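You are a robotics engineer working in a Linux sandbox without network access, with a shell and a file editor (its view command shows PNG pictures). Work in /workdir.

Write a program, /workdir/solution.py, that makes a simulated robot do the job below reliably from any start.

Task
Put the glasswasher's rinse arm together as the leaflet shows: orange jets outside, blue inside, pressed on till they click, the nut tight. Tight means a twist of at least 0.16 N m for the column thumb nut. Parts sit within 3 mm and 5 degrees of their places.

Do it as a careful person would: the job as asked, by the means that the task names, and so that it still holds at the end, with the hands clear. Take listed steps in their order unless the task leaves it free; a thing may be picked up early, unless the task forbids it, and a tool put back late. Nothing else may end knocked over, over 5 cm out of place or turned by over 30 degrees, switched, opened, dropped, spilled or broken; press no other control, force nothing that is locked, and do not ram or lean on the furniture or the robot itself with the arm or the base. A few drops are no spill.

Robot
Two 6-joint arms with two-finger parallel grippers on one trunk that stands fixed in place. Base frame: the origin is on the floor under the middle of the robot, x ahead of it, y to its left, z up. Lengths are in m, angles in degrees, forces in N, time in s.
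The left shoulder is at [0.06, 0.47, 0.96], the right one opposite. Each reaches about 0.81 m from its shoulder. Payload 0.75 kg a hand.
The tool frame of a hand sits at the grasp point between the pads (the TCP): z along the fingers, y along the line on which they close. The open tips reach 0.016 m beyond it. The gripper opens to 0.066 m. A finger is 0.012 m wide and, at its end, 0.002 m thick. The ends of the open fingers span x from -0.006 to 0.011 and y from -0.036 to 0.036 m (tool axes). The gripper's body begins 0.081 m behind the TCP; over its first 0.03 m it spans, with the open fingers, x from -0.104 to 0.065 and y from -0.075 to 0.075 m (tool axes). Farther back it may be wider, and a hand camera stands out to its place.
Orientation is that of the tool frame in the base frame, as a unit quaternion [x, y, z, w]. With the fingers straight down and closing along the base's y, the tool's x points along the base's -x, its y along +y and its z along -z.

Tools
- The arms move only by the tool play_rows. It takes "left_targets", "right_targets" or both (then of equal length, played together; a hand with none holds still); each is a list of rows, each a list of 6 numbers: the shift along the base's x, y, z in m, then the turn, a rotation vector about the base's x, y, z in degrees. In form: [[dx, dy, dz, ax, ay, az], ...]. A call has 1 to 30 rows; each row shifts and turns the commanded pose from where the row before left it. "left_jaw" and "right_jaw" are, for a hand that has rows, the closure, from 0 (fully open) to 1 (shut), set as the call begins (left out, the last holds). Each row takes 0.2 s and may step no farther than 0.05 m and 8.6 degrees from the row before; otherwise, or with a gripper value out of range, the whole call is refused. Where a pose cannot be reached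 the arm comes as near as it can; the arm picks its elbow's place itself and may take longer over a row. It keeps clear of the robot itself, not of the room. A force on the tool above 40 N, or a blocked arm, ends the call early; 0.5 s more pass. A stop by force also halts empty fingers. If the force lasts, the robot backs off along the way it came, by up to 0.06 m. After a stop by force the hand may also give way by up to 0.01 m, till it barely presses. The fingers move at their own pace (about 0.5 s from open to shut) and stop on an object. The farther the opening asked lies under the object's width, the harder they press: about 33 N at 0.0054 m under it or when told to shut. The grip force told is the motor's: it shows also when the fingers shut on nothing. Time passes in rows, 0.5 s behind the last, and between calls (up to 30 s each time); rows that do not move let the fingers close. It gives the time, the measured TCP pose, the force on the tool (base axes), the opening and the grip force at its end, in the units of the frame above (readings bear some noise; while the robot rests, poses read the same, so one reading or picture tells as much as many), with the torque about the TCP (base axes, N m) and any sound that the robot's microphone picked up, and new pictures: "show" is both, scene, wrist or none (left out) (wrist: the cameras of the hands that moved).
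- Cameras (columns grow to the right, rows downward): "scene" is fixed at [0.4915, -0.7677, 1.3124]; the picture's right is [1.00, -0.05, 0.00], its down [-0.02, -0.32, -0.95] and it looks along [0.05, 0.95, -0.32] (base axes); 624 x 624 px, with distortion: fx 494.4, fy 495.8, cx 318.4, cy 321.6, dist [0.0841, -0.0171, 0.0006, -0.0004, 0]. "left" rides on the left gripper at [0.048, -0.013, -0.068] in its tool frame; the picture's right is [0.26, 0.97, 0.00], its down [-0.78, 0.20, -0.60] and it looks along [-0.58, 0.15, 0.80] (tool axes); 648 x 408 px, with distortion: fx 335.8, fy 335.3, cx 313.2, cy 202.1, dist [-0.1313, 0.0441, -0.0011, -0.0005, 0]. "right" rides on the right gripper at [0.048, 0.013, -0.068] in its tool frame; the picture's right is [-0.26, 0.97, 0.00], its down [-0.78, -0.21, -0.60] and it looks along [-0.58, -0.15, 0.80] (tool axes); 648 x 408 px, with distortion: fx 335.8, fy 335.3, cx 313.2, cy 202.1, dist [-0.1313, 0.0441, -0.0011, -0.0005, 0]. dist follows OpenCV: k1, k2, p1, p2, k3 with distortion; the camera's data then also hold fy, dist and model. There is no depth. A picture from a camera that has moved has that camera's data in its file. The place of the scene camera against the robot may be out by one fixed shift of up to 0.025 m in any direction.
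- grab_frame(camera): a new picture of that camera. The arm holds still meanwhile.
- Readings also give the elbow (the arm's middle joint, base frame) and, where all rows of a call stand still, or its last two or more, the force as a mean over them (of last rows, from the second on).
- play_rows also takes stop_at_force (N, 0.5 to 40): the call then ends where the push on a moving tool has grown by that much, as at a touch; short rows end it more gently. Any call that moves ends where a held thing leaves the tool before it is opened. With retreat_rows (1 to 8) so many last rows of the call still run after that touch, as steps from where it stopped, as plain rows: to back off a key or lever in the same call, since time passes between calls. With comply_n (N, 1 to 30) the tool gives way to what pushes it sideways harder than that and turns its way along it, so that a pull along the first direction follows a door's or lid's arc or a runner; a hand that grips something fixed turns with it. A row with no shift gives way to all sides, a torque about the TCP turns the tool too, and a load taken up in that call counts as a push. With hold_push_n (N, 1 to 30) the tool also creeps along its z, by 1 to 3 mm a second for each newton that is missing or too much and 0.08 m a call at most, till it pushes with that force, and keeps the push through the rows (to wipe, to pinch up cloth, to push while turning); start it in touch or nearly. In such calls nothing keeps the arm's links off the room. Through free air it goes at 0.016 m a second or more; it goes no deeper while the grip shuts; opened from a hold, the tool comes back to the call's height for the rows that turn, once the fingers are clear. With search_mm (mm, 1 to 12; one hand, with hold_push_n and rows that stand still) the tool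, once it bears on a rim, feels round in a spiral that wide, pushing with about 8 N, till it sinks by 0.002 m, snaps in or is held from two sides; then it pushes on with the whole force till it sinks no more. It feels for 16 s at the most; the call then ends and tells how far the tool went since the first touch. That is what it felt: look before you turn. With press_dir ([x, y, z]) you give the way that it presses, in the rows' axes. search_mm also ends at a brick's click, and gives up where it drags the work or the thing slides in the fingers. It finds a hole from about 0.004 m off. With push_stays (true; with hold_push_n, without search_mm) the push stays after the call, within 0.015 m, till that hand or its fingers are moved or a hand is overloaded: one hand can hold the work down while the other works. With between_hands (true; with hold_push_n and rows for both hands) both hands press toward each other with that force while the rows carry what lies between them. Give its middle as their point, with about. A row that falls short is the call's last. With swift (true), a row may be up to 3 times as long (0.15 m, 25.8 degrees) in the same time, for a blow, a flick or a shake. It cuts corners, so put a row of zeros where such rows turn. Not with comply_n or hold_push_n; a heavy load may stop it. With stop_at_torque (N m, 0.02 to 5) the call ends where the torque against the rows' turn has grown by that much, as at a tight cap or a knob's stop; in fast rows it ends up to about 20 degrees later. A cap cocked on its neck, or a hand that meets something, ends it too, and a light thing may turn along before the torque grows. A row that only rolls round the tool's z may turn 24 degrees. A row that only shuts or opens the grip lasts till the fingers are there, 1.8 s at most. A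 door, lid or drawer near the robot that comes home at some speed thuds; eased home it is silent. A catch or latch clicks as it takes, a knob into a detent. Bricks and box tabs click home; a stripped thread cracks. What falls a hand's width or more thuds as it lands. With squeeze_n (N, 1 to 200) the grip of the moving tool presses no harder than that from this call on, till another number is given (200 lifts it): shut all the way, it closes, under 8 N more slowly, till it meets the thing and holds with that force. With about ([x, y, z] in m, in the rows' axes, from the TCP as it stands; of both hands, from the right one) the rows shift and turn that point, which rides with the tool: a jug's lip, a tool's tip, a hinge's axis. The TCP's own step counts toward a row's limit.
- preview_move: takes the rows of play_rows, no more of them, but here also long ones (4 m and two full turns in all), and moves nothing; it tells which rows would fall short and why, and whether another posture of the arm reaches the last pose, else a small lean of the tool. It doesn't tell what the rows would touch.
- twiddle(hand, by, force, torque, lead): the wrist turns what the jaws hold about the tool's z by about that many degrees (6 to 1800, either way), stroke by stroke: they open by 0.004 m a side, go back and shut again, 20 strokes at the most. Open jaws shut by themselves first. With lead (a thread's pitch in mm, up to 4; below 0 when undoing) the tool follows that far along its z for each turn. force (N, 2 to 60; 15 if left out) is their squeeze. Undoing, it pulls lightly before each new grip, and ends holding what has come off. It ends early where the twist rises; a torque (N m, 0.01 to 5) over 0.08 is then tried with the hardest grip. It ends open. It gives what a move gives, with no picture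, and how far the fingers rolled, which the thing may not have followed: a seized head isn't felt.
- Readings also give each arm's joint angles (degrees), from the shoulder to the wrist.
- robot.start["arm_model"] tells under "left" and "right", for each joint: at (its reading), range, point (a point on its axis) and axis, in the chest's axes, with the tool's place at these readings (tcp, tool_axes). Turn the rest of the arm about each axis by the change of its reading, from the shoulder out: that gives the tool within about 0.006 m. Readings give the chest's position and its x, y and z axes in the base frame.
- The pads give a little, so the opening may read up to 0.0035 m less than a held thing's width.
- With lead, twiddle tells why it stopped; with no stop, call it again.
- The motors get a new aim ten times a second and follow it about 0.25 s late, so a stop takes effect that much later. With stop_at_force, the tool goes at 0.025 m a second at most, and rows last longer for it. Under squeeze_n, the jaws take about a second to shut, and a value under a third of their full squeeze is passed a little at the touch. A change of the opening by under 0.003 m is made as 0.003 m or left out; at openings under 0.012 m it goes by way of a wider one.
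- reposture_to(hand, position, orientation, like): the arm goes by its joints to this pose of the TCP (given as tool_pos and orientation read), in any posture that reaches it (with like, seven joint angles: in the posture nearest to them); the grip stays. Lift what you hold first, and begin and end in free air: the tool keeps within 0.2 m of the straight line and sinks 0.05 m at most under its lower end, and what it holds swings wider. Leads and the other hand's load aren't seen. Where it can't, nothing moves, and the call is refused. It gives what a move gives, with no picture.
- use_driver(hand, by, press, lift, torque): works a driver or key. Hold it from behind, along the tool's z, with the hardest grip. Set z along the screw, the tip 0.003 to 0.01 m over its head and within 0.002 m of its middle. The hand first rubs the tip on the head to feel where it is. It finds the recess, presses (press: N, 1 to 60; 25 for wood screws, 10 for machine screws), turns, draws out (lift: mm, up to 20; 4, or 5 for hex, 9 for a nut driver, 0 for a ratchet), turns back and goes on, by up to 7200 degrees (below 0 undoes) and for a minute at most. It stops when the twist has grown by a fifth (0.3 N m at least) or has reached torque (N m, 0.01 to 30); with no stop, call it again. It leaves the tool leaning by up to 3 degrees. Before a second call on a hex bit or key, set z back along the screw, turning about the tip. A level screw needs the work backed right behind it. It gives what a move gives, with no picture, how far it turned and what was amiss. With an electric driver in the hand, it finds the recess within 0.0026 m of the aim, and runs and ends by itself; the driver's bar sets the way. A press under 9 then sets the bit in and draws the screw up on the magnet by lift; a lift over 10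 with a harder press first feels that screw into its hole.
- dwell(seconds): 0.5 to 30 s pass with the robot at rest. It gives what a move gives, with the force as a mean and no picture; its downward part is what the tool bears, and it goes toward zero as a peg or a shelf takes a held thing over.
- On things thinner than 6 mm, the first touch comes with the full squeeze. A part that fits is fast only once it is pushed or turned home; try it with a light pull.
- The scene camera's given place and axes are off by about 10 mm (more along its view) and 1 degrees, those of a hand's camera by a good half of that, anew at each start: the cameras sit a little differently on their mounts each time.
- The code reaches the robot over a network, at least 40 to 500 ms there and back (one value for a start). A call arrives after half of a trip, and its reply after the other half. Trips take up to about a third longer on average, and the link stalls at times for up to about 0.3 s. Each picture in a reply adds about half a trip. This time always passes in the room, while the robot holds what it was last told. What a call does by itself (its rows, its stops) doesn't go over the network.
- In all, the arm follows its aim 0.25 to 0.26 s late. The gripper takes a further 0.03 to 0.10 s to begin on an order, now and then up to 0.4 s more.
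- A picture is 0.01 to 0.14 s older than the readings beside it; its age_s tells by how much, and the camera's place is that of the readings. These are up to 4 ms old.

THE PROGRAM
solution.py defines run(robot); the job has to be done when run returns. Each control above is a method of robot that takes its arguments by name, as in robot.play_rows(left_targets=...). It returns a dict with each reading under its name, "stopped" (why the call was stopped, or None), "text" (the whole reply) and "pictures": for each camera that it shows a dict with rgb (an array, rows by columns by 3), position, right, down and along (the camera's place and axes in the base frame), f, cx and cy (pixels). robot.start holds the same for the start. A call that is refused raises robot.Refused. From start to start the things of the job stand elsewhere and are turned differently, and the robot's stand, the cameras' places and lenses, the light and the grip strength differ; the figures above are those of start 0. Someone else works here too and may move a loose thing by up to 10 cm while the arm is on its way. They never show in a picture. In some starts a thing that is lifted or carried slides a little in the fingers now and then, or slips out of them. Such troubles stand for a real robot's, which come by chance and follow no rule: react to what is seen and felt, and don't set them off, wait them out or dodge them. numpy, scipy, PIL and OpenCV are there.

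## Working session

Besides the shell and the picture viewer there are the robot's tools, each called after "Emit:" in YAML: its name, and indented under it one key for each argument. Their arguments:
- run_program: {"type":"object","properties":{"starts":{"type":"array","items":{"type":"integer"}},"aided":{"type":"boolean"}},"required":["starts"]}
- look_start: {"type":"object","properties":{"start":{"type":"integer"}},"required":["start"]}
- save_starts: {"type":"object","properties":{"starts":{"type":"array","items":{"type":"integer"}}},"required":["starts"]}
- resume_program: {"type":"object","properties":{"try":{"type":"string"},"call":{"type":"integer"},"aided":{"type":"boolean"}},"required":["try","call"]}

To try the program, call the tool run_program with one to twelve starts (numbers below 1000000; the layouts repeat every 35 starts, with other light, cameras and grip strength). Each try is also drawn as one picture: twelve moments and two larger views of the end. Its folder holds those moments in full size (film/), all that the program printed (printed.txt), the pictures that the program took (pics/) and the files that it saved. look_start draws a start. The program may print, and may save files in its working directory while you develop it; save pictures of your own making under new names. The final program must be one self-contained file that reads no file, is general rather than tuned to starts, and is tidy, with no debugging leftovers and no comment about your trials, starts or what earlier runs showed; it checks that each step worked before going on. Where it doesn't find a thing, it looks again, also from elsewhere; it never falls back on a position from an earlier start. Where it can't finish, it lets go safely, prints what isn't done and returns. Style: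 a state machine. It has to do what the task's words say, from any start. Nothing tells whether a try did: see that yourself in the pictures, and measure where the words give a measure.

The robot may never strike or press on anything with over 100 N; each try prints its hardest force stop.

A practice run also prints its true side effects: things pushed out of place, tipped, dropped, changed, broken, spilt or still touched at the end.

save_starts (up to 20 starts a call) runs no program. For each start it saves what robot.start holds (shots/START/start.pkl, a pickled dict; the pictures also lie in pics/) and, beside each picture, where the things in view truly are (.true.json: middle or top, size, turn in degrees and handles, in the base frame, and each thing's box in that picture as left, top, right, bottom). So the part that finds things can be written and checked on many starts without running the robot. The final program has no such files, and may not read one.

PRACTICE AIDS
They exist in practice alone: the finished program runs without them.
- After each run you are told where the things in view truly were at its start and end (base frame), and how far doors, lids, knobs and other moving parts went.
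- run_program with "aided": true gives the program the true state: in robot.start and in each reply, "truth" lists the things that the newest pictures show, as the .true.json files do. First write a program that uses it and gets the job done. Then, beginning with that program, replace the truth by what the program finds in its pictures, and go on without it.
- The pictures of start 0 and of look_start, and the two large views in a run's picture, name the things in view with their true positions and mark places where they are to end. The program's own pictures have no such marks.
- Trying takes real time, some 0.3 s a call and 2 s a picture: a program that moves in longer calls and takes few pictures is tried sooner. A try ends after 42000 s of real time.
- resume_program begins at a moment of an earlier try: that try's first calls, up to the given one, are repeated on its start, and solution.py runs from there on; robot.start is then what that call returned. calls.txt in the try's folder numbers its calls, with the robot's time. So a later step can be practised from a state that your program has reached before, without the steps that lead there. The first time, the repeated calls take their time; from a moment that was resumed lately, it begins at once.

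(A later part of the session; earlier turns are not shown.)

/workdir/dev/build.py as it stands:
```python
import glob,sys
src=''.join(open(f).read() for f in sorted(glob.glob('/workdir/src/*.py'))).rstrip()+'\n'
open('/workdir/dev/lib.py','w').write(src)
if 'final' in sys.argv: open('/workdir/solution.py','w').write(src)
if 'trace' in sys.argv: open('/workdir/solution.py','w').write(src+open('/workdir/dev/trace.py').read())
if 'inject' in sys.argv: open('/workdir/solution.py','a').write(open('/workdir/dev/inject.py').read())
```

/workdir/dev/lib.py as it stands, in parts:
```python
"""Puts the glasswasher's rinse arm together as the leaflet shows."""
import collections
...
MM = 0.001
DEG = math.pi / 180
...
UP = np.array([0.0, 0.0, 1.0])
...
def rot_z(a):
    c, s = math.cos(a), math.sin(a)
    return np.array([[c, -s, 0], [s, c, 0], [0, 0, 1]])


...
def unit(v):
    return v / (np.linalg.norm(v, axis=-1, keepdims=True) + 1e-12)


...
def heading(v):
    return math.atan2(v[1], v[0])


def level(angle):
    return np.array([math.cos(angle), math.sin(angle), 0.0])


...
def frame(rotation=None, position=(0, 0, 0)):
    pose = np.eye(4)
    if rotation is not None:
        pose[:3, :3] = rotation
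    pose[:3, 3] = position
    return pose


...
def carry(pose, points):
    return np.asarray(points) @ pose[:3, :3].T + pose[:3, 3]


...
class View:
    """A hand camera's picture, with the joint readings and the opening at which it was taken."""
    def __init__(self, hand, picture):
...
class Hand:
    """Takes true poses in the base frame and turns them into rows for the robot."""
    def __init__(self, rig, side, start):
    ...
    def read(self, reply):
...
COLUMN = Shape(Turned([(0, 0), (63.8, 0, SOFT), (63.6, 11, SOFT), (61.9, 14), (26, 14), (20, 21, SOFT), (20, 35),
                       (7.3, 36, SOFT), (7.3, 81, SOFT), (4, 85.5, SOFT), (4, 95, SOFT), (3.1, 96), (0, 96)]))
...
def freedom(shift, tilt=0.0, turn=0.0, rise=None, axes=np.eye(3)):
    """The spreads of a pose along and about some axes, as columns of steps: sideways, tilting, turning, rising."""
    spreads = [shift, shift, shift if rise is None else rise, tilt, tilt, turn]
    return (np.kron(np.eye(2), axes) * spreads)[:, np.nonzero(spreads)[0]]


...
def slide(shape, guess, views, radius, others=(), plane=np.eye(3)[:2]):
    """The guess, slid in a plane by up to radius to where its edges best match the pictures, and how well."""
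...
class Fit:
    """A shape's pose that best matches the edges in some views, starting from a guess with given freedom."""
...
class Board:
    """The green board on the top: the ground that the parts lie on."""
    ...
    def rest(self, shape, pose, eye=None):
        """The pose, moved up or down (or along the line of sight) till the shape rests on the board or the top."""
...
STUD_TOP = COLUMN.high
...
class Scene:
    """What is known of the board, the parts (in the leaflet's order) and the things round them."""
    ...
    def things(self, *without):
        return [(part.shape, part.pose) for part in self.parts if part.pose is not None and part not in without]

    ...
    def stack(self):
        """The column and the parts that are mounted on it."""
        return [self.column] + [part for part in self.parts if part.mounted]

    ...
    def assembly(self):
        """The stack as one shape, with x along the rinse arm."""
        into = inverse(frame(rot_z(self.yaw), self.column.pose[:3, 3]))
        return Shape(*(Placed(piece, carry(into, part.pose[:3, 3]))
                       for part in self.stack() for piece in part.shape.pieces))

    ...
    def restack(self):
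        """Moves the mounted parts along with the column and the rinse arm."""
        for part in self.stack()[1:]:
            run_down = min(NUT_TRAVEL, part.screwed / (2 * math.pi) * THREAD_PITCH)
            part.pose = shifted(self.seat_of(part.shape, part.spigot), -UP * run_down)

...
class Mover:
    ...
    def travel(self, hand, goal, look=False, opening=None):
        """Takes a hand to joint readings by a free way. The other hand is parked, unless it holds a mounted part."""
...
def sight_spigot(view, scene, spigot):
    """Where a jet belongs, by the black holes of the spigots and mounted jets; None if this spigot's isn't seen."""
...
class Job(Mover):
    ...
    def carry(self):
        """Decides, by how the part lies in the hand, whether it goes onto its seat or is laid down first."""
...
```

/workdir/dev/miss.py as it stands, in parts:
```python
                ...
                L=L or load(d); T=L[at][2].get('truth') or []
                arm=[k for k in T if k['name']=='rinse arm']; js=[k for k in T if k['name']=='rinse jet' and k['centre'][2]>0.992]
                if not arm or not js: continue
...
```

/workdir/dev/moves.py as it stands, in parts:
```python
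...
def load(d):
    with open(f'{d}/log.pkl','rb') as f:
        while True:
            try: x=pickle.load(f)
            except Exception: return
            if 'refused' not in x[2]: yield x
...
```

```bash
cd /workdir && cat src/40_calibration.py; sed -n 150,237p src/50_shapes.py; cat dev/replay.py
```

```text
# ------------------------------------------------------------------ self-calibration

TABLE = 0.9
BOARD_THICKNESS = 0.012
BOARD = TABLE + BOARD_THICKNESS
ERROR_SPREAD = np.r_[np.radians([1.0, 0.3, 0.3, 1.8, 1.8, 1.5]), [0.001] * 3, [0.006] * 3, [0.5 * DEG] * 3]

# One finger in tool axes, y counted outward from the inner face of its tip.
FINGER_TIP = np.array([[8.1, 0, 15.8], [-1.3, -0.1, 15.55], [8.5, 2.2, 15.2], [-1.3, 2.2, 15.2]]) * MM
FINGER_KNUCKLE = np.array([[19.1, 6.05, -39.2], [-21.66, 5.59, -40], [18.96, 25.41, -37.33], [-21, 25, -38]]) * MM
FINGER_ROOT = np.array([[28, 6.4, -48], [-25, 6.5, -49], [28, 28, -46], [-25, 28, -46],
                        [32, 8, -62], [-30, 8, -64], [32, 32, -62], [-30, 32, -62]]) * MM
FINGER_EDGES = [(FINGER_TIP[0], FINGER_TIP[1], np.linspace(0.15, 0.85, 8)),
                (FINGER_TIP[1], FINGER_KNUCKLE[1], np.linspace(0.04, 0.85, 20)),
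                (np.array([7.92, 0.75, 18.46]) * MM, FINGER_KNUCKLE[2], np.linspace(0.09, 0.85, 20))]


def both_fingers(points, opening):
    return [(points + [0, opening / 2, 0]) * [1, sign, 1] for sign in (-1, 1)]


def draw_fingers(mask, view, tool, opening):
    for piece in (np.vstack([FINGER_TIP, FINGER_KNUCKLE]), np.vstack([FINGER_KNUCKLE, FINGER_ROOT])):
        for corners in both_fingers(piece, opening):
            corners = carry(tool, corners)
            between = corners[:, None, None] + np.linspace(0, 1, 6)[:, None] * (corners - corners[:, None])[:, :, None]
            cv2.fillConvexPoly(mask, cv2.convexHull(np.round(view.project(between.reshape(-1, 3))).astype(np.int32)), 1)


def finger_mask(view, margin):
    mask = np.zeros(view.rgb.shape[:2], np.uint8)
    draw_fingers(mask, view, view.tool, view.opening)
    return cv2.dilate(mask, cv2.getStructuringElement(cv2.MORPH_ELLIPSE, (2 * margin + 1,) * 2))


def finger_outline(opening):
    """Points on the open fingers' outline in tool axes, and their neighbours along it."""
    outlines = (np.vstack([a + (t[:, None] + ahead) * (b - a) for a, b, t in FINGER_EDGES]) for ahead in (0, 0.01))
    return [np.vstack(both_fingers(outline, opening)) for outline in outlines]


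def find_finger_edges(hand, views):
    """Where the open fingers' outline lies in a hand's pictures; moves the camera's mount to match it."""
    view = views[0]
    points, ahead = finger_outline(view.opening)

    def outline(error, pts=points):
        return view.pixels(carry(inverse(nominal_mount(hand.side) @ frame(rot_of(error[3:]), error[:3])), pts))

    def normals(error):
        uv = outline(error)
        across = unit(outline(error, ahead) - uv)[:, ::-1] * [-1, 1]
        outward = uv.reshape(2, -1, 2) - uv.reshape(2, -1, 2).mean(1, keepdims=True)
        return across * np.sign((across * outward.reshape(-1, 2)).sum(1))[:, None]

    bare = np.mean([np.isin(v.colours, (GREEN, WOOD)) * v.rgb.max(2) for v in views], axis=0, dtype=np.float32)
    bare = cv2.GaussianBlur(np.minimum(bare, 100), (0, 0), 4)
    slope = np.dstack([cv2.Sobel(bare, cv2.CV_32F, 1, 0), cv2.Sobel(bare, cv2.CV_32F, 0, 1)])
    shifts = np.array(list(itertools.product(np.arange(-18, 19, 1.5), np.arange(-18, 19, 1.5), range(-27, 28, 3)))) * MM
    local = carry(inverse(nominal_mount(hand.side)), points)
    normal = normals(np.zeros(6))
    scores = np.concatenate([(sample(slope, view.pixels(local - part[:, None])) * normal).sum((1, 2))
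                             for part in np.array_split(shifts, 16)])
    error = np.r_[shifts[scores.argmax()], 0, 0, 0]
    for reach in (12, 6, 3):
        uv, normal = outline(error), normals(error)
        strengths = np.median([edge_strengths(v, uv, normal, reach) for v in views], axis=0)
        offset, strength = nearest_edges(strengths, 0.7 * reach)
        good = (strength > 5) & view.inside(uv, reach)
        found = uv + offset[:, None] * normal
        error = least_squares(lambda e: np.r_[((outline(e) - found) * normal).sum(1)[good], e / ERROR_SPREAD[9:]],
                              error, loss='soft_l1', f_scale=0.5, x_scale=MM).x
    hand.set_errors(np.r_[hand.errors[:9], error])
    return lambda e: ((outline(e) - found) * normal).sum(1)[good]


def top_down(view, xs, ys, height):
    """The pixel that shows each point of a level grid, and whether it lies in the picture."""
    grid = np.stack([*np.meshgrid(xs, ys, indexing='ij'), np.full((len(xs), len(ys)), height)], -1).astype(np.float32)
    local = (grid - view.eye.astype(np.float32)) @ view.camera[:3, :3].astype(np.float32)
    uv = view.pixels(local).astype(np.float32)
    return uv, view.inside(uv) & (local[..., 2] > 0.02)


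def surface_features(view):
    """Marks in the grain of the board and the top: their rays, heights, rough places and descriptors."""
    pitch, height = 0.9 * MM, (TABLE + BOARD) / 2
    middle = view.on_plane([view.size / 2], height)[0]
    xs, ys = (middle[k] + np.arange(-0.27, 0.27, pitch) for k in (0, 1))
    uv, seen = top_down(view, xs, ys, height)
    seen &= sample(finger_mask(view, 6), uv) == 0
    rgb = sample(view.rgb, uv)
    colours = colours_of(rgb)
    green, wood = (cv2.erode(((colours == c) & seen).astype(np.uint8), np.ones((9, 9))) for c in (GREEN, WOOD))
    usable = (green | wood).astype(np.float32)
    light = np.log(rgb.mean(2, dtype=np.float32) + 10)
    around = cv2.GaussianBlur(light * usable, (0, 0), 8) / (cv2.GaussianBlur(usable, (0, 0), 8) + 1e-4)
    grain = (128 + 127 * np.tanh(cv2.GaussianBlur((light - around) * usable, (0, 0), 0.6) * 14)).astype(np.uint8)
    sift = cv2.SIFT_create(contrastThreshold=0.012, edgeThreshold=14)
    marks = {k.pt: k for k in sift.detect(grain, cv2.erode(green | wood, np.ones((5, 5)))) if k.size < 16}
    marks = sorted(marks.values(), key=lambda k: -k.response * k.size)[:1100]
    if len(marks) < 10:
        return None
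    for k in marks:
        k.angle = 0
    marks, descriptors = sift.compute(grain, marks)
    at = np.array([k.pt for k in marks])
    places = np.c_[xs[0] + at[:, 1] * pitch, ys[0] + at[:, 0] * pitch, np.full(len(at), height)]
    heights = np.where(green[tuple(np.round(at[:, ::-1]).astype(int).T)], BOARD, TABLE)
    return (places - view.eye) @ view.camera[:3, :3], heights, descriptors


def drop_to(camera, rays, heights):
    world = np.einsum('...ij,...j->...i', camera[..., :3, :3], rays)
    return camera[..., :3, 3] + world * ((heights - camera[..., 2, 3]) / world[..., 2])[..., None]


def match_features(views, features, gate):
    """Pairs of marks that show the same spot: both views' numbers, both rays and the spot's height."""
    places = [f and drop_to(v.camera, f[0], f[1])[:, :2].astype(np.float32) for v, f in zip(views, features)]
    matches = []
    for a, b in itertools.combinations([k for k, f in enumerate(features) if f], 2):
        (rays_a, heights_a, marks_a), (rays_b, heights_b, marks_b) = features[a], features[b]
        apart = np.hypot(*(places[a][:, None, k] - places[b][:, k] for k in (0, 1)))
        cost = (marks_a ** 2).sum(1)[:, None] + (marks_b ** 2).sum(1) - 2 * marks_a @ marks_b.T
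        cost[(apart > 0.05) | (heights_a[:, None] != heights_b)] = 1e9
        best, two = cost.argmin(1), np.partition(cost, 1, axis=1)[:, :2]
        rows = np.arange(len(best))
        keep = (two[:, 0] < 0.75 * two[:, 1]) & (two[:, 0] < 320 ** 2) & (cost.argmin(0)[best] == rows)
        ia = rows[keep & (apart[rows, best] < gate)]
        if len(ia) >= 8:
            agree = cv2.estimateAffine2D(places[a][ia] / MM, places[b][best[ia]] / MM, ransacReprojThreshold=3)[1]
            ia = ia[agree.ravel() > 0]
        if len(ia) >= 8:
            matches.append((np.full(len(ia), a), np.full(len(ia), b), rays_a[ia], rays_b[best[ia]], heights_a[ia]))
    return [np.concatenate(column) for column in zip(*matches)]


def calibrate(hands, views):
    """Finds the joints' offsets and the cameras' mounts from overlapping pictures of the level top and board.

    Returns how well the pictures then agree (pixels) and how many matched marks the worse-off hand has.
    """
    finger_misfits = [find_finger_edges(h, [v for v in views if v.hand is h]) for h in hands]
    for view in views:
        view.locate()
    features = [surface_features(v) for v in views]

    def adopt(x):
        for k, hand in enumerate(hands):
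            hand.set_errors(x[15 * k:15 * k + 15] + x[-1] * np.eye(15)[8])
        for v in views:
            v.locate()

    def transfer(x):
        adopt(x)
        cameras = np.array([v.camera for v in views])
        spot = drop_to(cameras[first], first_rays, heights)
        local = np.einsum('nji,nj->ni', cameras[second, :3, :3], spot - cameras[second, :3, 3])
        return (local[:, :2] / local[:, 2:] - second_rays[:, :2] / second_rays[:, 2:]) * views[0].focal

    def residuals(x):
        fingers = [misfit(x[15 * k + 9:15 * k + 15]) / 0.5 for k, misfit in enumerate(finger_misfits)]
        return np.r_[(transfer(x) * weights[:, None]).ravel(), np.concatenate(fingers), x / spread]

    spread = np.r_[ERROR_SPREAD, ERROR_SPREAD, 0.01]
    x = np.r_[hands[0].errors, hands[1].errors, 0]
    misfit = np.zeros(0)
    for gate, scales in ((0.05, (20, 8, 4, 2)), (0.008, (2, 1.2, 1.0))):
        matches = match_features(views, features, gate)
        if not matches:
            return math.inf, 0
        first, second, first_rays, second_rays, heights = matches
        for scale in scales:
            misfit = np.linalg.norm(transfer(x), axis=1)
            weights = 1 / np.hypot(1, misfit / scale) / max(1.2, scale / 2)
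            x = newton_step(residuals, x, spread / 1000)
        misfit = np.linalg.norm(transfer(x), axis=1)
    counts = [sum(views[a].hand is h or views[b].hand is h for a, b in zip(first, second)) for h in hands]
    return float(np.median(misfit)), min(counts)


    spreads = [shift, shift, shift if rise is None else rise, tilt, tilt, turn]
    return (np.kron(np.eye(2), axes) * spreads)[:, np.nonzero(spreads)[0]]


def seen_edges(shape, pose, view, others=()):
    """The shape's edges that the view shows: their points (part axes), pixels and normals in the picture."""
    eye = carry(inverse(pose), view.eye)
    points, tangents = shape.edges(eye)
    uv = view.project(carry(pose, points))
    keep = view.inside(uv, 3) & (sample(view.hidden, uv) == 0)
    keep[keep] = ~shape.hides(points[keep], eye)
    for other, other_pose in others:
        if np.linalg.norm((other_pose - pose)[:2, 3]) < shape.radius + other.radius + 0.05:
            into = inverse(other_pose)
            keep[keep] = ~other.hides(carry(into @ pose, points[keep]), carry(into, view.eye))
    points, uv = points[keep], uv[keep]
    return points, uv, unit(view.project(carry(pose, points + 1e-4 * tangents[keep])) - uv)[:, ::-1] * [-1, 1]


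def slide(shape, guess, views, radius, others=(), plane=np.eye(3)[:2]):
    """The guess, slid in a plane by up to radius to where its edges best match the pictures, and how well."""
    pitch = 2.5 * min(np.linalg.norm(v.eye - guess[:3, 3]) / v.focal[0] for v in views)
    line = np.arange(-round(radius / pitch), round(radius / pitch) + 1) * pitch
    shifts = np.array([(x, y) for x in line for y in line if math.hypot(x, y) <= radius + pitch]) @ plane
    scores, count = np.zeros(len(shifts)), 1
    for view in views:
        points, _, normals = seen_edges(shape, guess, view, others)
        keep = slice(None, None, len(points) // 120 + 1)
        doubled = np.c_[normals[keep, 0] ** 2 - normals[keep, 1] ** 2, 2 * normals[keep, 0] * normals[keep, 1]]
        count += len(doubled)
        if len(points):
            moved = view.project(carry(guess, points[keep]).astype(np.float32) + shifts[:, None].astype(np.float32))
            scores += ((sample(view.grain, moved) * doubled).sum(2) * view.inside(moved)).sum(1) / 1000
    best = (scores - np.linalg.norm(shifts, axis=1) / radius).argmax()
    return shifted(guess, shifts[best]), scores[best] / count ** 0.7


class Fit:
    """A shape's pose that best matches the edges in some views, starting from a guess with given freedom."""

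    def __init__(self, shape, guess, free, views, others=(), reaches=(12, 8, 5, 3, 3)):
        self.shape, self.guess, self.free, self.views, self.others = shape, guess, free, views, others
        self.x = np.zeros(free.shape[1])
        self.score, self.count = 0.0, 0
        for reach in reaches:
            if not self.improve(reach):
                return
        self.judge()

    @property
    def pose(self):
        return nudged(self.guess, self.free @ self.x)

    def matches(self, reach):
        pose = self.pose
        for view in self.views:
            points, uv, normals = seen_edges(self.shape, pose, view, self.others)
            if len(points):
                offsets, strengths = nearest_edges(edge_strengths(view, uv, normals, reach + 1), 0.6 * reach)
                yield view, points, uv + offsets[:, None] * normals, normals, offsets, strengths

    def improve(self, reach):
        matches = list(self.matches(reach))
        if not matches:
            return False

        def misfits(x):
            pose = nudged(self.guess, self.free @ x)
            return np.concatenate([((view.project(carry(pose, points)) - found) * normals).sum(1)
                                   for view, points, found, normals, _, _ in matches])

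        value, slopes = slopes_of(misfits, self.x, np.full(len(self.x), 1e-3))
        trust = np.concatenate([np.clip((m[5] - 3) / 15, 0, 1) for m in matches])
        scale, step = 0.25 * reach, np.zeros(len(self.x))
        for widen in (3, 2, 1.4, 1, 1):
            weights = trust / (1 + ((value + slopes @ step) / (scale * widen)) ** 2) ** 2 / (2 * scale) ** 2
            normal = slopes.T @ (slopes * weights[:, None]) + np.eye(len(step))
            step = -np.linalg.solve(normal, slopes.T @ (weights * value) + self.x)
        self.x = self.x + step
        return True

    def judge(self):
        """The score is the share of the shape's visible edges that the pictures bear out."""
        support = [np.clip((m[5] - 3) / 10, 0, 1) * np.exp(-0.5 * (m[4] / 1.2) ** 2) for m in self.matches(3)]
        self.count = sum(map(len, support))
        self.score = float(sum(s.sum() for s in support) / (self.count + 5))


"""replay.py RUN [new] : feeds a run's recorded replies to its own (or the present) code; log -> /tmp/replay/log.txt"""
import glob,sys,os,pickle,cv2,importlib.util
def replies(run):
    f=open(f'{run}/log.pkl','rb'); pics={c:iter(sorted(glob.glob(f'{run}/pics/*_{c}.png'),key=lambda p:int(os.path.basename(p).split('_')[0]))) for c in ('left','right','scene')}
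    while 1:
        try: e=pickle.load(f)
        except EOFError: return
        for c,p in (e[2].get('pictures') or {}).items(): p['file']=next(pics[c]); p['rgb']=cv2.imread(p['file'])[:,:,::-1].copy()
        yield e
class End(BaseException): pass
class Robot:
    replaying=True
    class Refused(Exception): pass
    def __init__(s,run,upto=10**9): s.it=replies(run); s.start=next(s.it)[2]; s.n=0; s.upto=upto
    def __getattr__(s,name):
        def f(**kw):
            e=next(s.it,None); s.n+=1
            if e is None or s.n>s.upto: raise End
            if 'refused' in e[2]: s.n-=1; raise s.Refused(e[2]['refused'])
            return e[2]
        return f
def module(path):
    spec=importlib.util.spec_from_file_location('sol',path); m=importlib.util.module_from_spec(spec); sys.modules['sol']=m; spec.loader.exec_module(m); return m
def replay(run,upto=10**9,new=False,patch=None):
    run=os.path.abspath(run); m=module('/workdir/solution.py' if new else f'{run}/solution.py'); os.makedirs('/tmp/replay',exist_ok=True); os.chdir('/tmp/replay')
    if patch: patch(m)
    try: m.run(Robot(run,upto))
    except End: pass
    os.chdir('/workdir'); return m
if __name__=='__main__': replay(sys.argv[1],new='new' in sys.argv)
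```

```bash
cd /workdir && grep -n "== set_jet" runs/032_start412/log.txt; awk '/== set_jet/{n++} n==4' runs/032_start412/log.txt | head -62 | cut -c1-230; grep calib runs/032_start412/log.txt runs/032_start727/log.txt | cut -c1-260
```

```text
154:== set_jet blue jet t=175 cpu=49
226:== set_jet blue jet t=241 cpu=58
271:== set_jet orange jet t=285 cpu=60
350:== set_jet orange jet t=343 cpu=63
463:== set_jet orange jet t=436 cpu=74
605:== set_jet orange jet t=561 cpu=86
== set_jet orange jet t=343 cpu=63
  184 345s r travel    r7 [249.1 50.5 1019.8] F[0 -13 -3] w14.4   
     held [4.3 -0.0 12.5] p-51.9 ay0.0 taken [4.8 0.0 13.3] p-52.2 s0.81 n37 [259.7 57.0 1015.4] t0.6   TRUE [262 59 1011] y-165 t1
     assembly True [402.6 138.9 912.2] t0.1 [402.7 138.9 912.2] y27.6 s0.64 n149   TRUE [403 139 960] y-136 t0   TRUE [403 139 973] y28 t0
     spigot -0.125 [-0.1 -0.1] - - - [291.9 81.1 988.2] d[0.0 0.1 0.0]
  185 347s r glide     r4 [280.4 73.5 1012.1] F[-2 -14 -2] w14.4   
  186 348s r glide     r2 [280.8 74.0 1008.4] F[-0 2 5] w14.4   
     settled [0.3 -0.4 1.3]
  187 349s r glide     r3 [281.4 74.3 1000.7] F[0 3 6] w14.4   
  188 350s r glide     r2 [281.1 75.2 1000.2] F[-1 2 8] w14.4   
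     lowered [0.7 0.9 8.1] of [5.8 1.8 -2.2 -6.2 -10.2]
  189 351s r glide     r2 [281.5 74.1 1006.5] F[1 1 -8] w14.4   
  190 353s r travel    r5 [247.3 58.5 1018.5] F[2 17 -1] w14.4   
     held [4.3 -0.0 12.5] p-51.9 ay0.0 taken [4.8 0.0 13.3] p-52.2 s0.81 n37 [258.1 64.9 1014.4] t1.0   TRUE [260 66 1010] y-165 t1
     assembly True [402.1 139.7 912.3] t0.2 [402.4 139.6 912.3] y27.7 s0.63 n149   TRUE [403 139 960] y-136 t0   TRUE [403 139 973] y27 t0
     spigot -0.125 [-0.4 -0.1] - - - [291.7 81.6 988.3] d[-0.0 0.1 0.0]
  191 355s r glide     r4 [281.9 74.2 1014.9] F[-4 -14 -2] w14.4   
  192 356s r glide     r2 [280.9 75.3 1009.2] F[-0 2 5] w14.4   
  193 357s r settle    r2 [280.5 75.4 1008.4] F[-0 1 4] w14.4   
     settled [0.3 0.5 1.3]
  194 358s r glide     r3 [280.5 75.8 1000.6] F[-0 2 6] w14.4   
  195 359s r glide     r2 [280.1 76.0 1000.0] F[-1 4 8] w14.4   
     lowered [-0.1 1.2 7.8] of [5.8 1.8 -2.2 -6.2 -10.2]
  196 360s r glide     r2 [280.0 74.3 1006.4] F[1 1 -8] w14.4   
  197 362s r travel    r5 [249.3 57.9 1017.6] F[2 17 -1] w14.4   
     held [4.3 0.0 12.5] p-51.9 ay0.0 taken [4.8 0.0 13.3] p-52.2 s0.80 n37 [260.1 64.2 1013.5] t1.3   TRUE [262 66 1010] y-166 t1
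     assembly True [401.9 138.8 912.4] t0.3 [402.3 138.8 912.4] y27.6 s0.68 n153   TRUE [403 139 960] y-136 t0   TRUE [403 139 973] y28 t0
     spigot -0.125 [-0.4 -0.5] - - - [291.6 81.1 988.6] d[0.1 0.2 0.1]
  198 363s r glide     r3 [279.5 73.2 1015.5] F[-2 -14 -1] w14.4   
  199 364s r glide     r2 [278.8 73.8 1009.6] F[0 2 6] w14.4   
     settled [-0.1 0.1 2.3]
  200 366s r glide     r3 [278.9 74.0 1002.6] F[-2 2 5] w14.4   
     lowered [-0.0 0.2 10.0] of [5.8 1.8 -2.2 -6.2 -10.2]
  201 366s r glide     r1 [279.0 73.4 1008.9] F[1 2 -7] w14.4   
  202 368s r travel    r5 [247.7 56.6 1018.4] F[2 18 -0] w14.4   
     held [4.3 0.0 12.5] p-51.9 ay0.1 taken [4.8 0.0 13.3] p-52.2 s0.81 n37 [258.5 63.0 1014.4] t1.2   TRUE [261 65 1010] y-165 t1
     assembly True [401.8 138.8 912.5] t0.3 [402.2 138.7 912.5] y27.7 s0.68 n153   TRUE [403 139 960] y-136 t0   TRUE [403 139 973] y28 t0
     spigot -0.125 [-0.3 -0.3] - - - [291.6 80.7 988.6] d[0.0 0.1 0.1]
  203 370s r glide     r4 [280.7 71.1 1016.7] F[-4 -15 -1] w14.4   
  204 371s r glide     r2 [280.6 72.4 1010.6] F[-1 2 5] w14.4   
  205 372s r settle    r2 [280.0 71.7 1005.1] F[-2 -11 -1] w14.4   
  206 373s r settle    r2 [279.5 73.5 1005.8] F[-0 -0 4] w14.4   
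  207 374s r settle    r2 [280.7 73.2 1006.1] F[1 5 4] w14.4   
  208 375s r settle    r2 [280.0 72.6 1004.7] F[1 -1 0] w14.4   
     settled [-0.2 0.2 -2.7]
  209 376s r glide     r2 [279.1 72.9 1000.9] F[-1 2 5] w14.4   
  210 377s r glide     r2 [279.4 71.8 996.5] F[0 0 3] w14.4   
  211 378s r glide     r2 [278.5 73.6 993.2] F[-1 -2 3] w14.4   
  212 379s r glide     r2 [277.9 74.5 992.4] F[-1 -2 7] w14.4   
     lowered [-2.4 2.1 -0.1] of [5.8 1.8 -2.2 -6.2 -10.2]
  213 380s r glide     r2 [280.3 72.1 1009.8] F[0 1 -7] w14.4   
  214 382s r travel    r5 [249.9 56.7 1019.8] F[2 17 -1] w14.4   
     held [4.3 0.0 12.5] p-51.9 ay0.1 taken [4.8 0.0 13.3] p-52.2 s0.81 n37 [260.7 63.1 1015.7] t1.4   TRUE [263 65 1012] y-165 t1
     assembly True [401.9 139.1 912.6] t0.3 [402.3 139.0 912.6] y28.3 s0.67 n156   TRUE [403 139 960] y-136 t0   TRUE [403 139 973] y28 t0
     spigot -0.125 [-0.3 -0.3] - - - [292.3 79.9 988.7] d[0.1 0.1 0.1]
  215 384s r glide     r3 [281.8 71.9 1016.3] F[-3 -15 -1] w14.4   
  216 384s r glide     r2 [280.3 73.6 1009.6] F[0 2 4] w14.4   
  217 386s r settle    r2 [278.2 72.7 1004.3] F[-1 -16 -2] w14.4   
  218 387s r settle    r2 [278.1 75.3 1005.6] F[-2 -2 2] w14.4   
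  219 388s r settle    r2 [278.8 74.6 1004.9] F[-3 -15 -2] w14.4   
  220 389s r settle    r2 [280.0 74.9 1006.7] F[0 4 4] w14.4   
     settled [0.4 0.9 -0.7]
runs/032_start412/log.txt:calib (1.014120087085796, 1561) [0.4 -0.0 -0.0 -2.6 0.2 -2.0 -0.1 2.6 -0.5 4.5 -4.1 6.8 -0.3 -0.2 -0.5] [-1.4 -0.2 0.5 3.3 0.9 -2.1 0.1 -2.6 2.0 -5.7 -1.9 -7.7 -0.2 0.6 0.3]
runs/032_start727/log.txt:calib (1.3831618847394167, 700) [0.5 0.1 0.1 -2.6 0.1 -1.9 -0.1 2.5 1.1 3.3 2.0 -8.2 -0.2 -0.1 0.6] [-1.4 -0.1 0.5 3.3 0.9 -2.1 0.1 -2.5 2.1 -2.6 -2.2 4.4 -0.4 -0.0 -0.8]
```

```bash
cd /workdir && cat > dev/dz.py <<'EOF'
import re,glob,sys,numpy as np
rows=[]
for d in sorted(sum([glob.glob(f'runs/{a}_*') for a in sys.argv[1:]],[])):
    t=open(d+'/log.txt').read()
    for m in re.finditer(r'  \d+ \d+s (\w) travel.*\n     held (\[.*?\]) p(\S+) .*n\d+ \[(.*?)\] t\S+  TRUE \[(.*?)\].*\n     assembly True \[(.*?)\] t(\S+) \[(.*?)\].*? s(\S+) n(\d+).*?TRUE \[(.*?)\].*\n     spigot (\S+)',t):
        f=lambda s:np.array(s.split(),float)
        e,tr,a,ta=f(m[4]),f(m[5]),f(m[6]),f(m[11]); sh=np.array([60,470 if m[1]=='l' else -470])
        rows.append((d[5:],m[1],float(m[3]),np.linalg.norm(e[:2]-sh),*(tr-e),*(ta[:2]-a[:2]),a[2]-912,float(m[9]),int(m[10]),float(m[12])))
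seen=set(); R=[]
for r in rows:
    k=(r[0],r[1],r[-1])
    if k not in seen: seen.add(k); R.append(r)
A=np.array([r[2:] for r in R]); print(len(A),'mean',A.mean(0).round(1),'sd',A.std(0).round(2))
print('corr dz~asm z',np.corrcoef(A[:,4],A[:,7])[0,1].round(2),np.polyfit(A[:,4],A[:,7],1).round(2))
for r in sorted(R,key=lambda r:r[6])[:12]+sorted(R,key=lambda r:r[6])[-6:]: print(r[0],r[1],'p%.0f d%.0f true-est %.1f %.1f %.1f asm %.1f %.1f z%.1f s%.2f n%d x%.3f'%r[2:])
for lo,hi in((-60,-40),(-40,-20),(-20,0),(0,40)):
    B=A[(A[:,0]>=lo)&(A[:,0]<hi)]
    if len(B): print(lo,hi,len(B),B[:,2:8].mean(0).round(1),B[:,2:8].std(0).round(1))
for lo,hi in((0,450),(450,520),(520,580),(580,640),(640,800)):
    B=A[(A[:,1]>=lo)&(A[:,1]<hi)]
    if len(B): print(lo,hi,len(B),B[:,2:8].mean(0).round(1),B[:,2:8].std(0).round(1))
EOF
python dev/dz.py 025 026 027 028 029 031 032
```

```text
0 mean nan sd nan/workdir/dev/dz.py:13: RuntimeWarning: Mean of empty slice.
  A=np.array([r[2:] for r in R]); print(len(A),'mean',A.mean(0).round(1),'sd',A.std(0).round(2))
numpy/_core/_methods.py:144: RuntimeWarning: invalid value encountered in scalar divide
  ret = ret.dtype.type(ret / rcount)
numpy/_core/_methods.py:222: RuntimeWarning: Degrees of freedom <= 0 for slice
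  ret = _var(a, axis=axis, dtype=dtype, out=out, ddof=ddof,
numpy/_core/_methods.py:180: RuntimeWarning: invalid value encountered in divide
  arrmean = um.true_divide(arrmean, div, out=arrmean,
numpy/_core/_methods.py:214: RuntimeWarning: invalid value encountered in scalar divide
  ret = ret.dtype.type(ret / rcount)
Traceback (most recent call last):
  File "/workdir/dev/dz.py", line 14, in <module>
    print('corr dz~asm z',np.corrcoef(A[:,4],A[:,7])[0,1].round(2),np.polyfit(A[:,4],A[:,7],1).round(2))
                                      ~^^^^^
IndexError: too many indices for array: array is 1-dimensional, but 2 were indexed
```

```bash
cd /workdir && python - <<'EOF'
s=open('dev/dz.py').read()
s=s.replace(r"n\d+ \[(.*?)\] t\S+  TRUE",r"n\d+ \[(.*?)\] t\S+ +TRUE")
open('dev/dz.py','w').write(s)
EOF
python dev/dz.py 025 026 027 028 029 031 032
```

```text
209 mean [-4.860e+01  5.121e+02 -1.500e+00 -3.000e-01 -7.000e-01 -1.700e+00
 -1.000e-01  1.000e-01  7.000e-01  2.533e+02  0.000e+00] sd [5.6300e+00 7.3910e+01 3.7700e+00 3.1200e+00 1.1100e+00 3.7300e+00
 3.1900e+00 7.5000e-01 5.0000e-02 1.1073e+02 1.0000e-01]
corr dz~asm z -0.61 [-0.41 -0.15]
028_start703 r p-51 d574 true-est -1.4 2.0 -3.7 asm -1.8 1.1 z0.9 s0.62 n172 x-0.125
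031_start727 r p-45 d547 true-est 2.7 1.6 -3.6 asm 2.0 0.6 z0.1 s0.64 n88 x-0.125
032_start412 r p-52 d556 true-est 2.2 1.7 -3.6 asm 1.6 1.0 z1.0 s0.68 n151 x-0.125
032_start727 r p-51 d557 true-est 2.9 2.4 -3.5 asm 2.3 0.4 z0.3 s0.61 n124 x-0.125
028_start702 l p-52 d484 true-est -4.5 -3.6 -3.2 asm -4.7 -3.3 z1.1 s0.67 n247 x-0.125
028_start700 r p-52 d654 true-est 2.3 2.8 -3.0 asm 1.6 2.7 z1.6 s0.72 n372 x-0.065
029_start720 r p-46 d532 true-est 0.1 -0.1 -2.9 asm -0.1 0.3 z0.3 s0.73 n367 x-0.125
031_start727 l p-54 d468 true-est 2.6 2.2 -2.5 asm 1.5 1.9 z0.3 s0.74 n122 x0.125
025_start389 r p-52 d641 true-est -1.5 0.4 -2.4 asm -1.9 -0.1 z1.2 s0.72 n231 x0.065
029_start716 l p-45 d505 true-est -3.0 -3.0 -2.4 asm -3.0 -1.6 z1.1 s0.66 n235 x-0.125
029_start720 r p-44 d553 true-est 0.7 0.5 -2.4 asm -0.1 0.7 z0.3 s0.74 n269 x-0.065
027_start461 l p-51 d439 true-est -13.4 6.6 -2.3 asm -11.9 7.3 z0.2 s0.70 n218 x0.065
028_start710 l p-52 d473 true-est -6.1 1.9 1.8 asm -7.0 1.4 z-0.7 s0.66 n215 x-0.065
029_start714 r p-52 d659 true-est -3.1 -1.8 1.9 asm -3.2 -0.4 z-1.8 s0.77 n378 x0.065
027_start474 r p-15 d564 true-est -5.1 2.7 2.0 asm -9.2 8.1 z-0.2 s0.61 n53 x-0.125
027_start474 l p-53 d482 true-est -4.7 4.7 2.2 asm -4.9 5.1 z-1.1 s0.71 n260 x-0.065
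027_start469 r p-54 d596 true-est -3.3 -2.4 2.4 asm -2.9 -0.4 z-1.9 s0.70 n381 x-0.125
028_start710 l p-52 d502 true-est -6.4 2.5 2.5 asm -6.2 1.9 z-0.2 s0.53 n114 x-0.125
-60 -40 202 [-1.5 -0.4 -0.7 -1.7 -0.2  0.1] [3.7 3.1 1.1 3.7 3.2 0.8]
-40 -20 5 [-2.   2.1  0.2 -2.4  1.8 -0.2] [4.3 1.5 0.8 4.8 2.4 0.5]
-20 0 2 [ 0.8  1.8  0.8 -2.   4.2  0. ] [5.9 0.9 1.2 7.2 3.8 0.2]
0 450 43 [-1.1 -0.5 -0.5 -1.2 -0.6  0.1] [3.8 2.5 0.8 3.6 3.  0.7]
450 520 79 [-1.7 -0.  -0.6 -2.   0.   0.1] [4.1 3.6 1.1 4.  3.5 0.7]
520 580 47 [-1.  -0.4 -1.1 -1.4 -0.1  0.4] [3.1 2.  1.2 3.1 2.2 0.6]
580 640 27 [-2.5 -0.6 -0.3 -2.8  0.  -0.1] [3.7 3.6 1.1 3.9 3.5 1. ]
640 800 13 [-1.2  0.  -0.4 -1.4  0.5 -0.4] [3.3 4.  1.4 3.5 3.7 1.1]
```

```bash
cd /workdir && sed -n 45,123p src/20_camera.py; sed -n 138,152p src/50_shapes.py; sed -n 120,175p dev/trace.py | cut -c1-220; du -sh runs; df -h . | tail -1
```

```text
    def colours(self):
        return colours_of(self.rgb)

    def tones(self):
        return cv2.GaussianBlur(self.rgb.astype(np.int16) * 16, (0, 0), 0.6)

    def grain(self):
        """The edges' directions as vectors of twice their angle, blurred, with weak and strong edges nearly alike."""
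        gx, gy = (cv2.Sobel(self.tones, cv2.CV_32F, *order, scale=1 / 128) for order in ((1, 0), (0, 1)))
        doubled = np.dstack([(gx * gx - gy * gy).sum(2), 2 * (gx * gy).sum(2)])
        power = np.linalg.norm(doubled, axis=2, keepdims=True)
        doubled *= (self.hidden == 0)[..., None] * 1000 / (power + 150)
        return cv2.GaussianBlur(doubled, (0, 0), 1.5).astype(np.int16)

    def pixels(self, local):
        """Pixels of points in camera axes; far outside the picture for points that the lens can't see."""
        depth = np.maximum(local[..., 2], 1e-4)
        x, y = local[..., 0] / depth, local[..., 1] / depth
        r2 = x * x + y * y
        shrink = np.sqrt(np.minimum(1, 2.6 / (r2 + 1e-12)))
        x, y, r2 = x * shrink, y * shrink, np.minimum(r2, 2.6)
        k1, k2, p1, p2, k3 = self.lens
        radial = 1 + r2 * (k1 + r2 * (k2 + r2 * k3))
        bent = np.stack([x * radial + 2 * p1 * x * y + p2 * (r2 + 2 * x * x),
                         y * radial + p1 * (r2 + 2 * y * y) + 2 * p2 * x * y], -1)
        return bent * self.focal + self.centre

    def project(self, points):
        return self.pixels((np.asarray(points) - self.eye) @ self.camera[:3, :3])

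    def local_rays(self, uv):
        matrix = np.array([[self.focal[0], 0, self.centre[0]], [0, self.focal[1], self.centre[1]], [0, 0, 1]])
        flat = cv2.undistortPointsIter(np.asarray(uv, float).reshape(-1, 1, 2), matrix, self.lens,
                                       None, None, (cv2.TERM_CRITERIA_COUNT, 12, 0)).reshape(-1, 2)
        return np.c_[flat, np.ones(len(flat))]

    def on_plane(self, uv, height):
        rays = self.local_rays(uv) @ self.camera[:3, :3].T
        return self.eye + rays * ((height - self.eye[2]) / np.minimum(rays[:, 2], -1e-3))[:, None]

    def inside(self, uv, margin=2):
        return np.all((uv >= margin) & (uv <= self.size - 1 - margin), -1)


def sample(image, uv):
    """Bilinear samples of an image at an array of pixels."""
    flat = np.asarray(uv, np.float32).reshape(-1, 2)
    count = len(flat)
    grid = np.zeros((count // 1000 + 1, 1000, 2), np.float32)
    grid.reshape(-1, 2)[:count] = flat
    values = cv2.remap(image, grid, None, cv2.INTER_LINEAR, borderMode=cv2.BORDER_REPLICATE)
    return values.reshape((-1,) + image.shape[2:])[:count].reshape(uv.shape[:-1] + image.shape[2:])


def edge_strengths(view, uv, normals, reach):
    """How sharply the colour changes along each normal, at whole pixels from -reach to reach."""
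    across = np.arange(-reach - 0.5, reach + 1)[None, :, None] * normals[:, None, :]
    along = (normals[:, ::-1] * [-1, 1])[:, None, :]
    colours = sum(sample(view.tones, uv[:, None, :] + across + k * along) for k in (-1.2, 0, 1.2)) / 48
    return np.linalg.norm(np.diff(colours, axis=1), axis=2)


def nearest_edges(strengths, spread):
    """Per row the offset of the strongest edge near the middle, and its strength."""
    reach = strengths.shape[1] // 2
    inner = strengths[:, 1:-1]
    peaks = (inner >= strengths[:, :-2]) & (inner >= strengths[:, 2:])
    offsets = np.arange(1 - reach, reach)
    best = (np.sqrt(inner) * peaks * np.exp(-0.5 * (offsets / spread) ** 2)).argmax(1)
    rows = np.arange(len(best))
    a, b, c = (strengths[rows, best + k] for k in range(3))
    fraction = np.clip(0.5 * (c - a) / np.maximum(2 * b - a - c, 1e-6), -0.5, 0.5)
    return offsets[best] + fraction, b * peaks[rows, best]


HUB = Turned([(8, 0, SOFT), (20.6, 0), (20.6, 26), (8, 26)])
BAR = Bar([(-145.5, -7.5), (-137, -13.5), (137, -13.5), (145.5, -7.5),
           (145.5, 7.5), (137, 13.5), (-137, 13.5), (-145.5, 7.5)], 0.8, 17.4)
SPIGOT = Turned([(0, 17.4), (3.9, 17.4, SOFT), (3.9, 25.2, SOFT), (2.5, 27, SOFT), (1.5, 27),
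                 (1.5, 26.5, SOFT), (0, 26.5)])
ARM = Shape(HUB, BAR, *(Placed(SPIGOT, (x, 0, 0)) for x in SPIGOTS))


# ------------------------------------------------------------------ fitting a shape to pictures

def freedom(shift, tilt=0.0, turn=0.0, rise=None, axes=np.eye(3)):
    """The spreads of a pose along and about some axes, as columns of steps: sideways, tilting, turning, rising."""
    spreads = [shift, shift, shift if rise is None else rise, tilt, tilt, turn]
    return (np.kron(np.eye(2), axes) * spreads)[:, np.nonzero(spreads)[0]]

def _(r, self, hand, tool, heights, point, stirs=()): log('     lowered', f1((carry(hand.pose, point) - carry(tool, point)) * 1000), 'of', f1(np.array(heights) * 1000))
def run(robot):
    global JOB
    job = JOB = Job(Rec(robot)); state = job.survey; marks = []
    for _ in range(MOST_STEPS):
        if state is None: break
        name = getattr(state, 'func', state).__name__
        log(f"== {name} {job.part.name if job.part else ''} t={job.rig.reply['clock']:.0f} cpu={time.process_time() - _CPU:.0f}")
        try: state = state()
        except Setback as setback:
            log('!! SETBACK', setback); state = functools.partial(job.recover, setback)
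        except Exception:
            log('!! CRASH', traceback.format_exc()); raise
        if job.rig.reply['clock'] > 1700: log('!! TOO LONG'); break
        if os.path.exists('/workdir/STOP'): log('!! STOP FILE'); break
    import resource
    log('END', [p.name for p in job.scene.parts if not p.done] if job.scene else None, f"t={job.rig.reply['clock']:.0f} cpu={time.process_time() - _CPU:.0f} rss={resource.getrusage(0).ru_maxrss // 1000}")
6.0G	runs
/dev/vda        252G  7.7G   74G  10% /
```

```bash
cd /workdir && sleep 420; grep -v -e Setback -e "put together" dev/mk.txt | tr '\n' ' '
```

```text
runs/027_start375 ERR KeyError('left') runs/027_start375 0 runs/027_start411 ERR KeyError('left') runs/027_start411 0 runs/027_start461 ERR KeyError('left') runs/027_start461 0 runs/027_start456 ERR KeyError('right') runs/027_start456 0 runs/027_start468 ERR KeyError('left') runs/027_start468 0 runs/027_start463 ERR KeyError('right') runs/027_start463 0 runs/027_start469 ERR KeyError('right') runs/027_start469 0 runs/027_start474 ERR KeyError('right') runs/027_start474 0 runs/027_start475 ERR KeyError('right') runs/027_start475 0 runs/027_start476 ERR KeyError('left') runs/027_start476 0 runs/027_start485 ERR KeyError('left') runs/027_start485 0 runs/027_start486 ERR KeyError('left') runs/027_start486 0 runs/028_start701 0 runs/028_start700 0 runs/028_start702 0 runs/028_start703 0 runs/028_start704 0 runs/028_start705 0 runs/028_start706 0 runs/028_start707 0 runs/028_start708 0 runs/028_start709 0 runs/028_start710 0 runs/028_start711 0 runs/029_start713 0 runs/029_start712 0 runs/029_start714 0 runs/029_start715 0 runs/029_start716 0 runs/029_start717 0 runs/029_start719 0 runs/029_start718 0 runs/029_start720 0 runs/029_start721 0 runs/029_start723 0 runs/029_start722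 0 runs/031_start727 0 runs/032_start412 0 
```

```bash
cd /workdir && pkill -f mkset.py; sleep 1; pkill -f mkset.py; sed -i "s/if pic and pic\['rgb'\] is view.rgb:/if pic and np.array_equal(pic['rgb'],view.rgb):/" dev/mkset.py; rm data/asm_*; (OMP_NUM_THREADS=1 python dev/mkset.py runs/031_start727 | tail -1) & OMP_NUM_THREADS=1 python dev/mkset.py runs/032_start412 | tail -1; wait
```

```text
runs/031_start727 27
runs/032_start412 39
```

```bash
cd /workdir; cmp solution.py final_030.py && echo same; pgrep -fa mkset; ls data/asm_*; (ls -d runs/028_* runs/029_* runs/032_start7* | OMP_NUM_THREADS=1 nohup xargs -P 2 -n 1 python dev/mkset.py > dev/mk.txt 2>&1 &) ; sleep 2; pgrep -fa mkset
```

```text
same
data/asm_031_start727.pk
data/asm_032_start412.pk
14973 xargs -P 2 -n 1 python dev/mkset.py
```

```bash
cd /workdir/dev && cat > tasm.py <<'EOF'
"""relative error (spigot - held jet), estimated minus true, for variants of the assembly fit"""
from ov import *
import lib
class Hd:
    set_errors=Hand.set_errors; pose_at=Hand.pose_at
def cases(pattern='*'):
    for f in sorted(glob.glob(f'/workdir/data/asm_{pattern}.pk')):
        yield from pickle.load(open(f,'rb'))
def build(c):
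    h=Hd(); h.side=c['side']; h.set_errors(c['errors']); h.q=c['q']; h.opening=c['opening']
    v=View(h,{**c['pic'],'rgb':cv2.imread(c['pic']['file'])[:,:,::-1]})
    sc=Scene.__new__(Scene); Scene.lay_ground=lambda s:None; sc.__init__([],Board(c['board']),None); sc.yaw=c['yaw']
    for p,(pose,sp,mo,scr) in zip(sc.parts,c['parts']): p.pose,p.spigot,p.mounted,p.screwed=pose,sp,mo,scr
    return v,sc
def jet_error(c,fit):
    v,sc=build(c); x=c['spigot']; T=c['truth']
    arm=[k for k in T if k['name']=='rinse arm']; js=[k for k in T if k['name']=='rinse jet' and k['centre'][2]>0.998]
    if not arm or not js: return None
    if not fit(v,sc): return None
    s=lib.sight_spigot(v,sc,x)
    if s is None: return None
    out=level(sc.yaw)*np.sign(x); u=level(arm[0]['yaw']*DEG); u*=np.sign(u@out)
    ts=np.array(arm[0]['centre'])*[1,1,0]+u*abs(x)+UP*0.988; tj=np.array(js[0]['centre'])
    e=((s-(v.tool@c['hold'])[:3,3])-(ts-tj))*1000
    view_dir=unit((s-v.eye)*[1,1,0])
    return [e@out,e@np.cross(UP,out),e[2],e@view_dir,(s[2]-0.988)*1000]
def report(name,fit,C):
    R=[(c,jet_error(c,fit)) for c in C]; R=[(c,e) for c,e in R if e is not None]
    g=collections.defaultdict(list)
    for c,e in R: g[c['run'],c['side'],c['spigot']].append(e)
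    A=np.array([np.mean(v,0) for v in g.values()]); r=np.hypot(A[:,0],A[:,1]); allr=np.array([np.hypot(*e[:2]) for c,e in R])
    print(name,len(R),len(A),'mean',A.mean(0).round(2),'sd',A.std(0).round(2),'r50/90/max',np.percentile(r,[50,90,100]).round(2),'|z|90/max',np.percentile(abs(A[:,2]),[90,100]).round(1),flush=True)
    print('    L27',*[f"{k[0][5:]}{k[1][0]}{np.mean(v,0).round(1)[:3]}" for k,v in g.items() if len(v)>3])
def variant(rise,tilt=0.4,shift=2,reaches=(8,6,4,3,3),again=0):
    def fit(view,scene):
        shape,others=scene.assembly(),scene.things(*scene.stack())
        last=scene.board.rest(COLUMN,frame(rot_z(scene.yaw),scene.column.pose[:3,3]))
        free=freedom(shift*MM,tilt*DEG,2*DEG*scene.arm.mounted,rise*MM)
        guesses=[slide(shape,last@frame(rot_z(t)),[view],9*MM,others) for t in np.radians(np.arange(-6,7,3))]
        guess,_=max(guesses,key=lambda g:g[1]*(1-25*np.linalg.norm((g[0]-last)[:3,3])))
        f=Fit(shape,guess,free,[view],others,reaches)
        if f.score<0.5: return False
        scene.column.pose=frame(None,carry(f.pose,UP*0.9*STUD_TOP)-UP*0.9*STUD_TOP); scene.yaw=heading(f.pose[:3,0]); scene.restack(); return True
    return fit
if __name__=='__main__':
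    C=[c for c in cases() if c['state']=='set_jet']
    for a in eval(sys.argv[1]): report(str(a),variant(*a),C)
EOF
python build.py; OMP_NUM_THREADS=1 python tasm.py "[(1,),(3,),(6,),(3,1.0),(6,1.0,4)]"
```

```text
(1,) 31 8 mean [-0.53 -0.51 -1.39  0.83  0.32] sd [0.61 0.85 1.22 0.83 0.49] r50/90/max [1.26 1.65 1.97] |z|90/max [2.7 3.6]
    L27 031_start727r[-1.4 -0.5 -3.6] 032_start412r[-1.5 -1.2 -2.3]
(3,) 31 8 mean [-0.56 -0.49 -1.45  0.85  0.25] sd [0.62 0.82 1.32 0.78 0.94] r50/90/max [1.23 1.61 1.87] |z|90/max [2.6 4.3]
    L27 031_start727r[-1.8 -0.6 -4.3] 032_start412r[-1.  -1.  -1.3]
(6,) 31 8 mean [-0.58 -0.49 -1.49  0.87  0.21] sd [0.66 0.82 1.4  0.79 1.06] r50/90/max [1.18 1.65 2.01] |z|90/max [2.7 4.6]
    L27 031_start727r[-1.9 -0.6 -4.6] 032_start412r[-0.9 -1.  -1.1]
(3, 1.0) 31 8 mean [-0.52 -0.48 -1.37  0.81  0.33] sd [0.6  0.83 1.33 0.78 0.82] r50/90/max [1.25 1.59 1.84] |z|90/max [2.6 4.3]
    L27 031_start727r[-1.7 -0.6 -4.3] 032_start412r[-1.  -1.  -1.4]
(6, 1.0, 4) 31 8 mean [-0.55 -0.49 -1.44  0.84  0.27] sd [0.7  0.83 1.56 0.83 1.06] r50/90/max [1.16 1.72 2.26] |z|90/max [2.8 5.1]
    L27 031_start727r[-2.2 -0.6 -5.1] 032_start412r[-0.8 -0.9 -1. ]
```

```bash
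cd /workdir && cat dev/tr.py | head -30; python dev/tr.py runs/032_start412 185 213 | cut -c1-200
```

```text
"""tr.py RUN from to : per call, hand pose reading and truth of the mounted things"""
import pickle,sys,re,numpy as np
def load(d):
    out=[]
    with open(f'runs/{d}/log.pkl','rb') as f:
        while True:
            try:
                x=pickle.load(f)
                if 'refused' not in x[2]: out.append(x)
            except EOFError: return out
d=sys.argv[1]; L=load(d); txt=open(f'runs/{d}/log.txt').read()
want=sys.argv[4].split(',') if len(sys.argv)>4 else ['column','arm','jet']
for n in range(int(sys.argv[2]),int(sys.argv[3])+1):
    r=L[n][2]; m=re.search(rf'^  {n} \d+s ([lr] \w+) +r\d+ (\[.*?\] F\[.*?\] w\S+)',txt,re.M)
    ts=[t for t in r.get('truth') or [] if any(t['name'].endswith(w) for w in want) and (t['centre'][2]>0.935 or 'all' in want)]
    print(n,m and m.group(1),m and m.group(2),r.get('heard') or '','|',*[f"{t['name'].split()[-1]}({t['centre'][0]*1000:.0f},{t['centre'][1]*1000:.0f},{t['centre'][2]*1000:.0f} t{t['tilt']})" for t in ts])Traceback (most recent call last):
  File "/workdir/dev/tr.py", line 11, in <module>
    d=sys.argv[1]; L=load(d); txt=open(f'runs/{d}/log.txt').read()
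                     ~~~~^^^
  File "/workdir/dev/tr.py", line 5, in load
    with open(f'runs/{d}/log.pkl','rb') as f:
         ~~~~^^^^^^^^^^^^^^^^^^^^^^^^^^
FileNotFoundError: [Errno 2] No such file or directory: 'runs/runs/032_start412/log.pkl'
```

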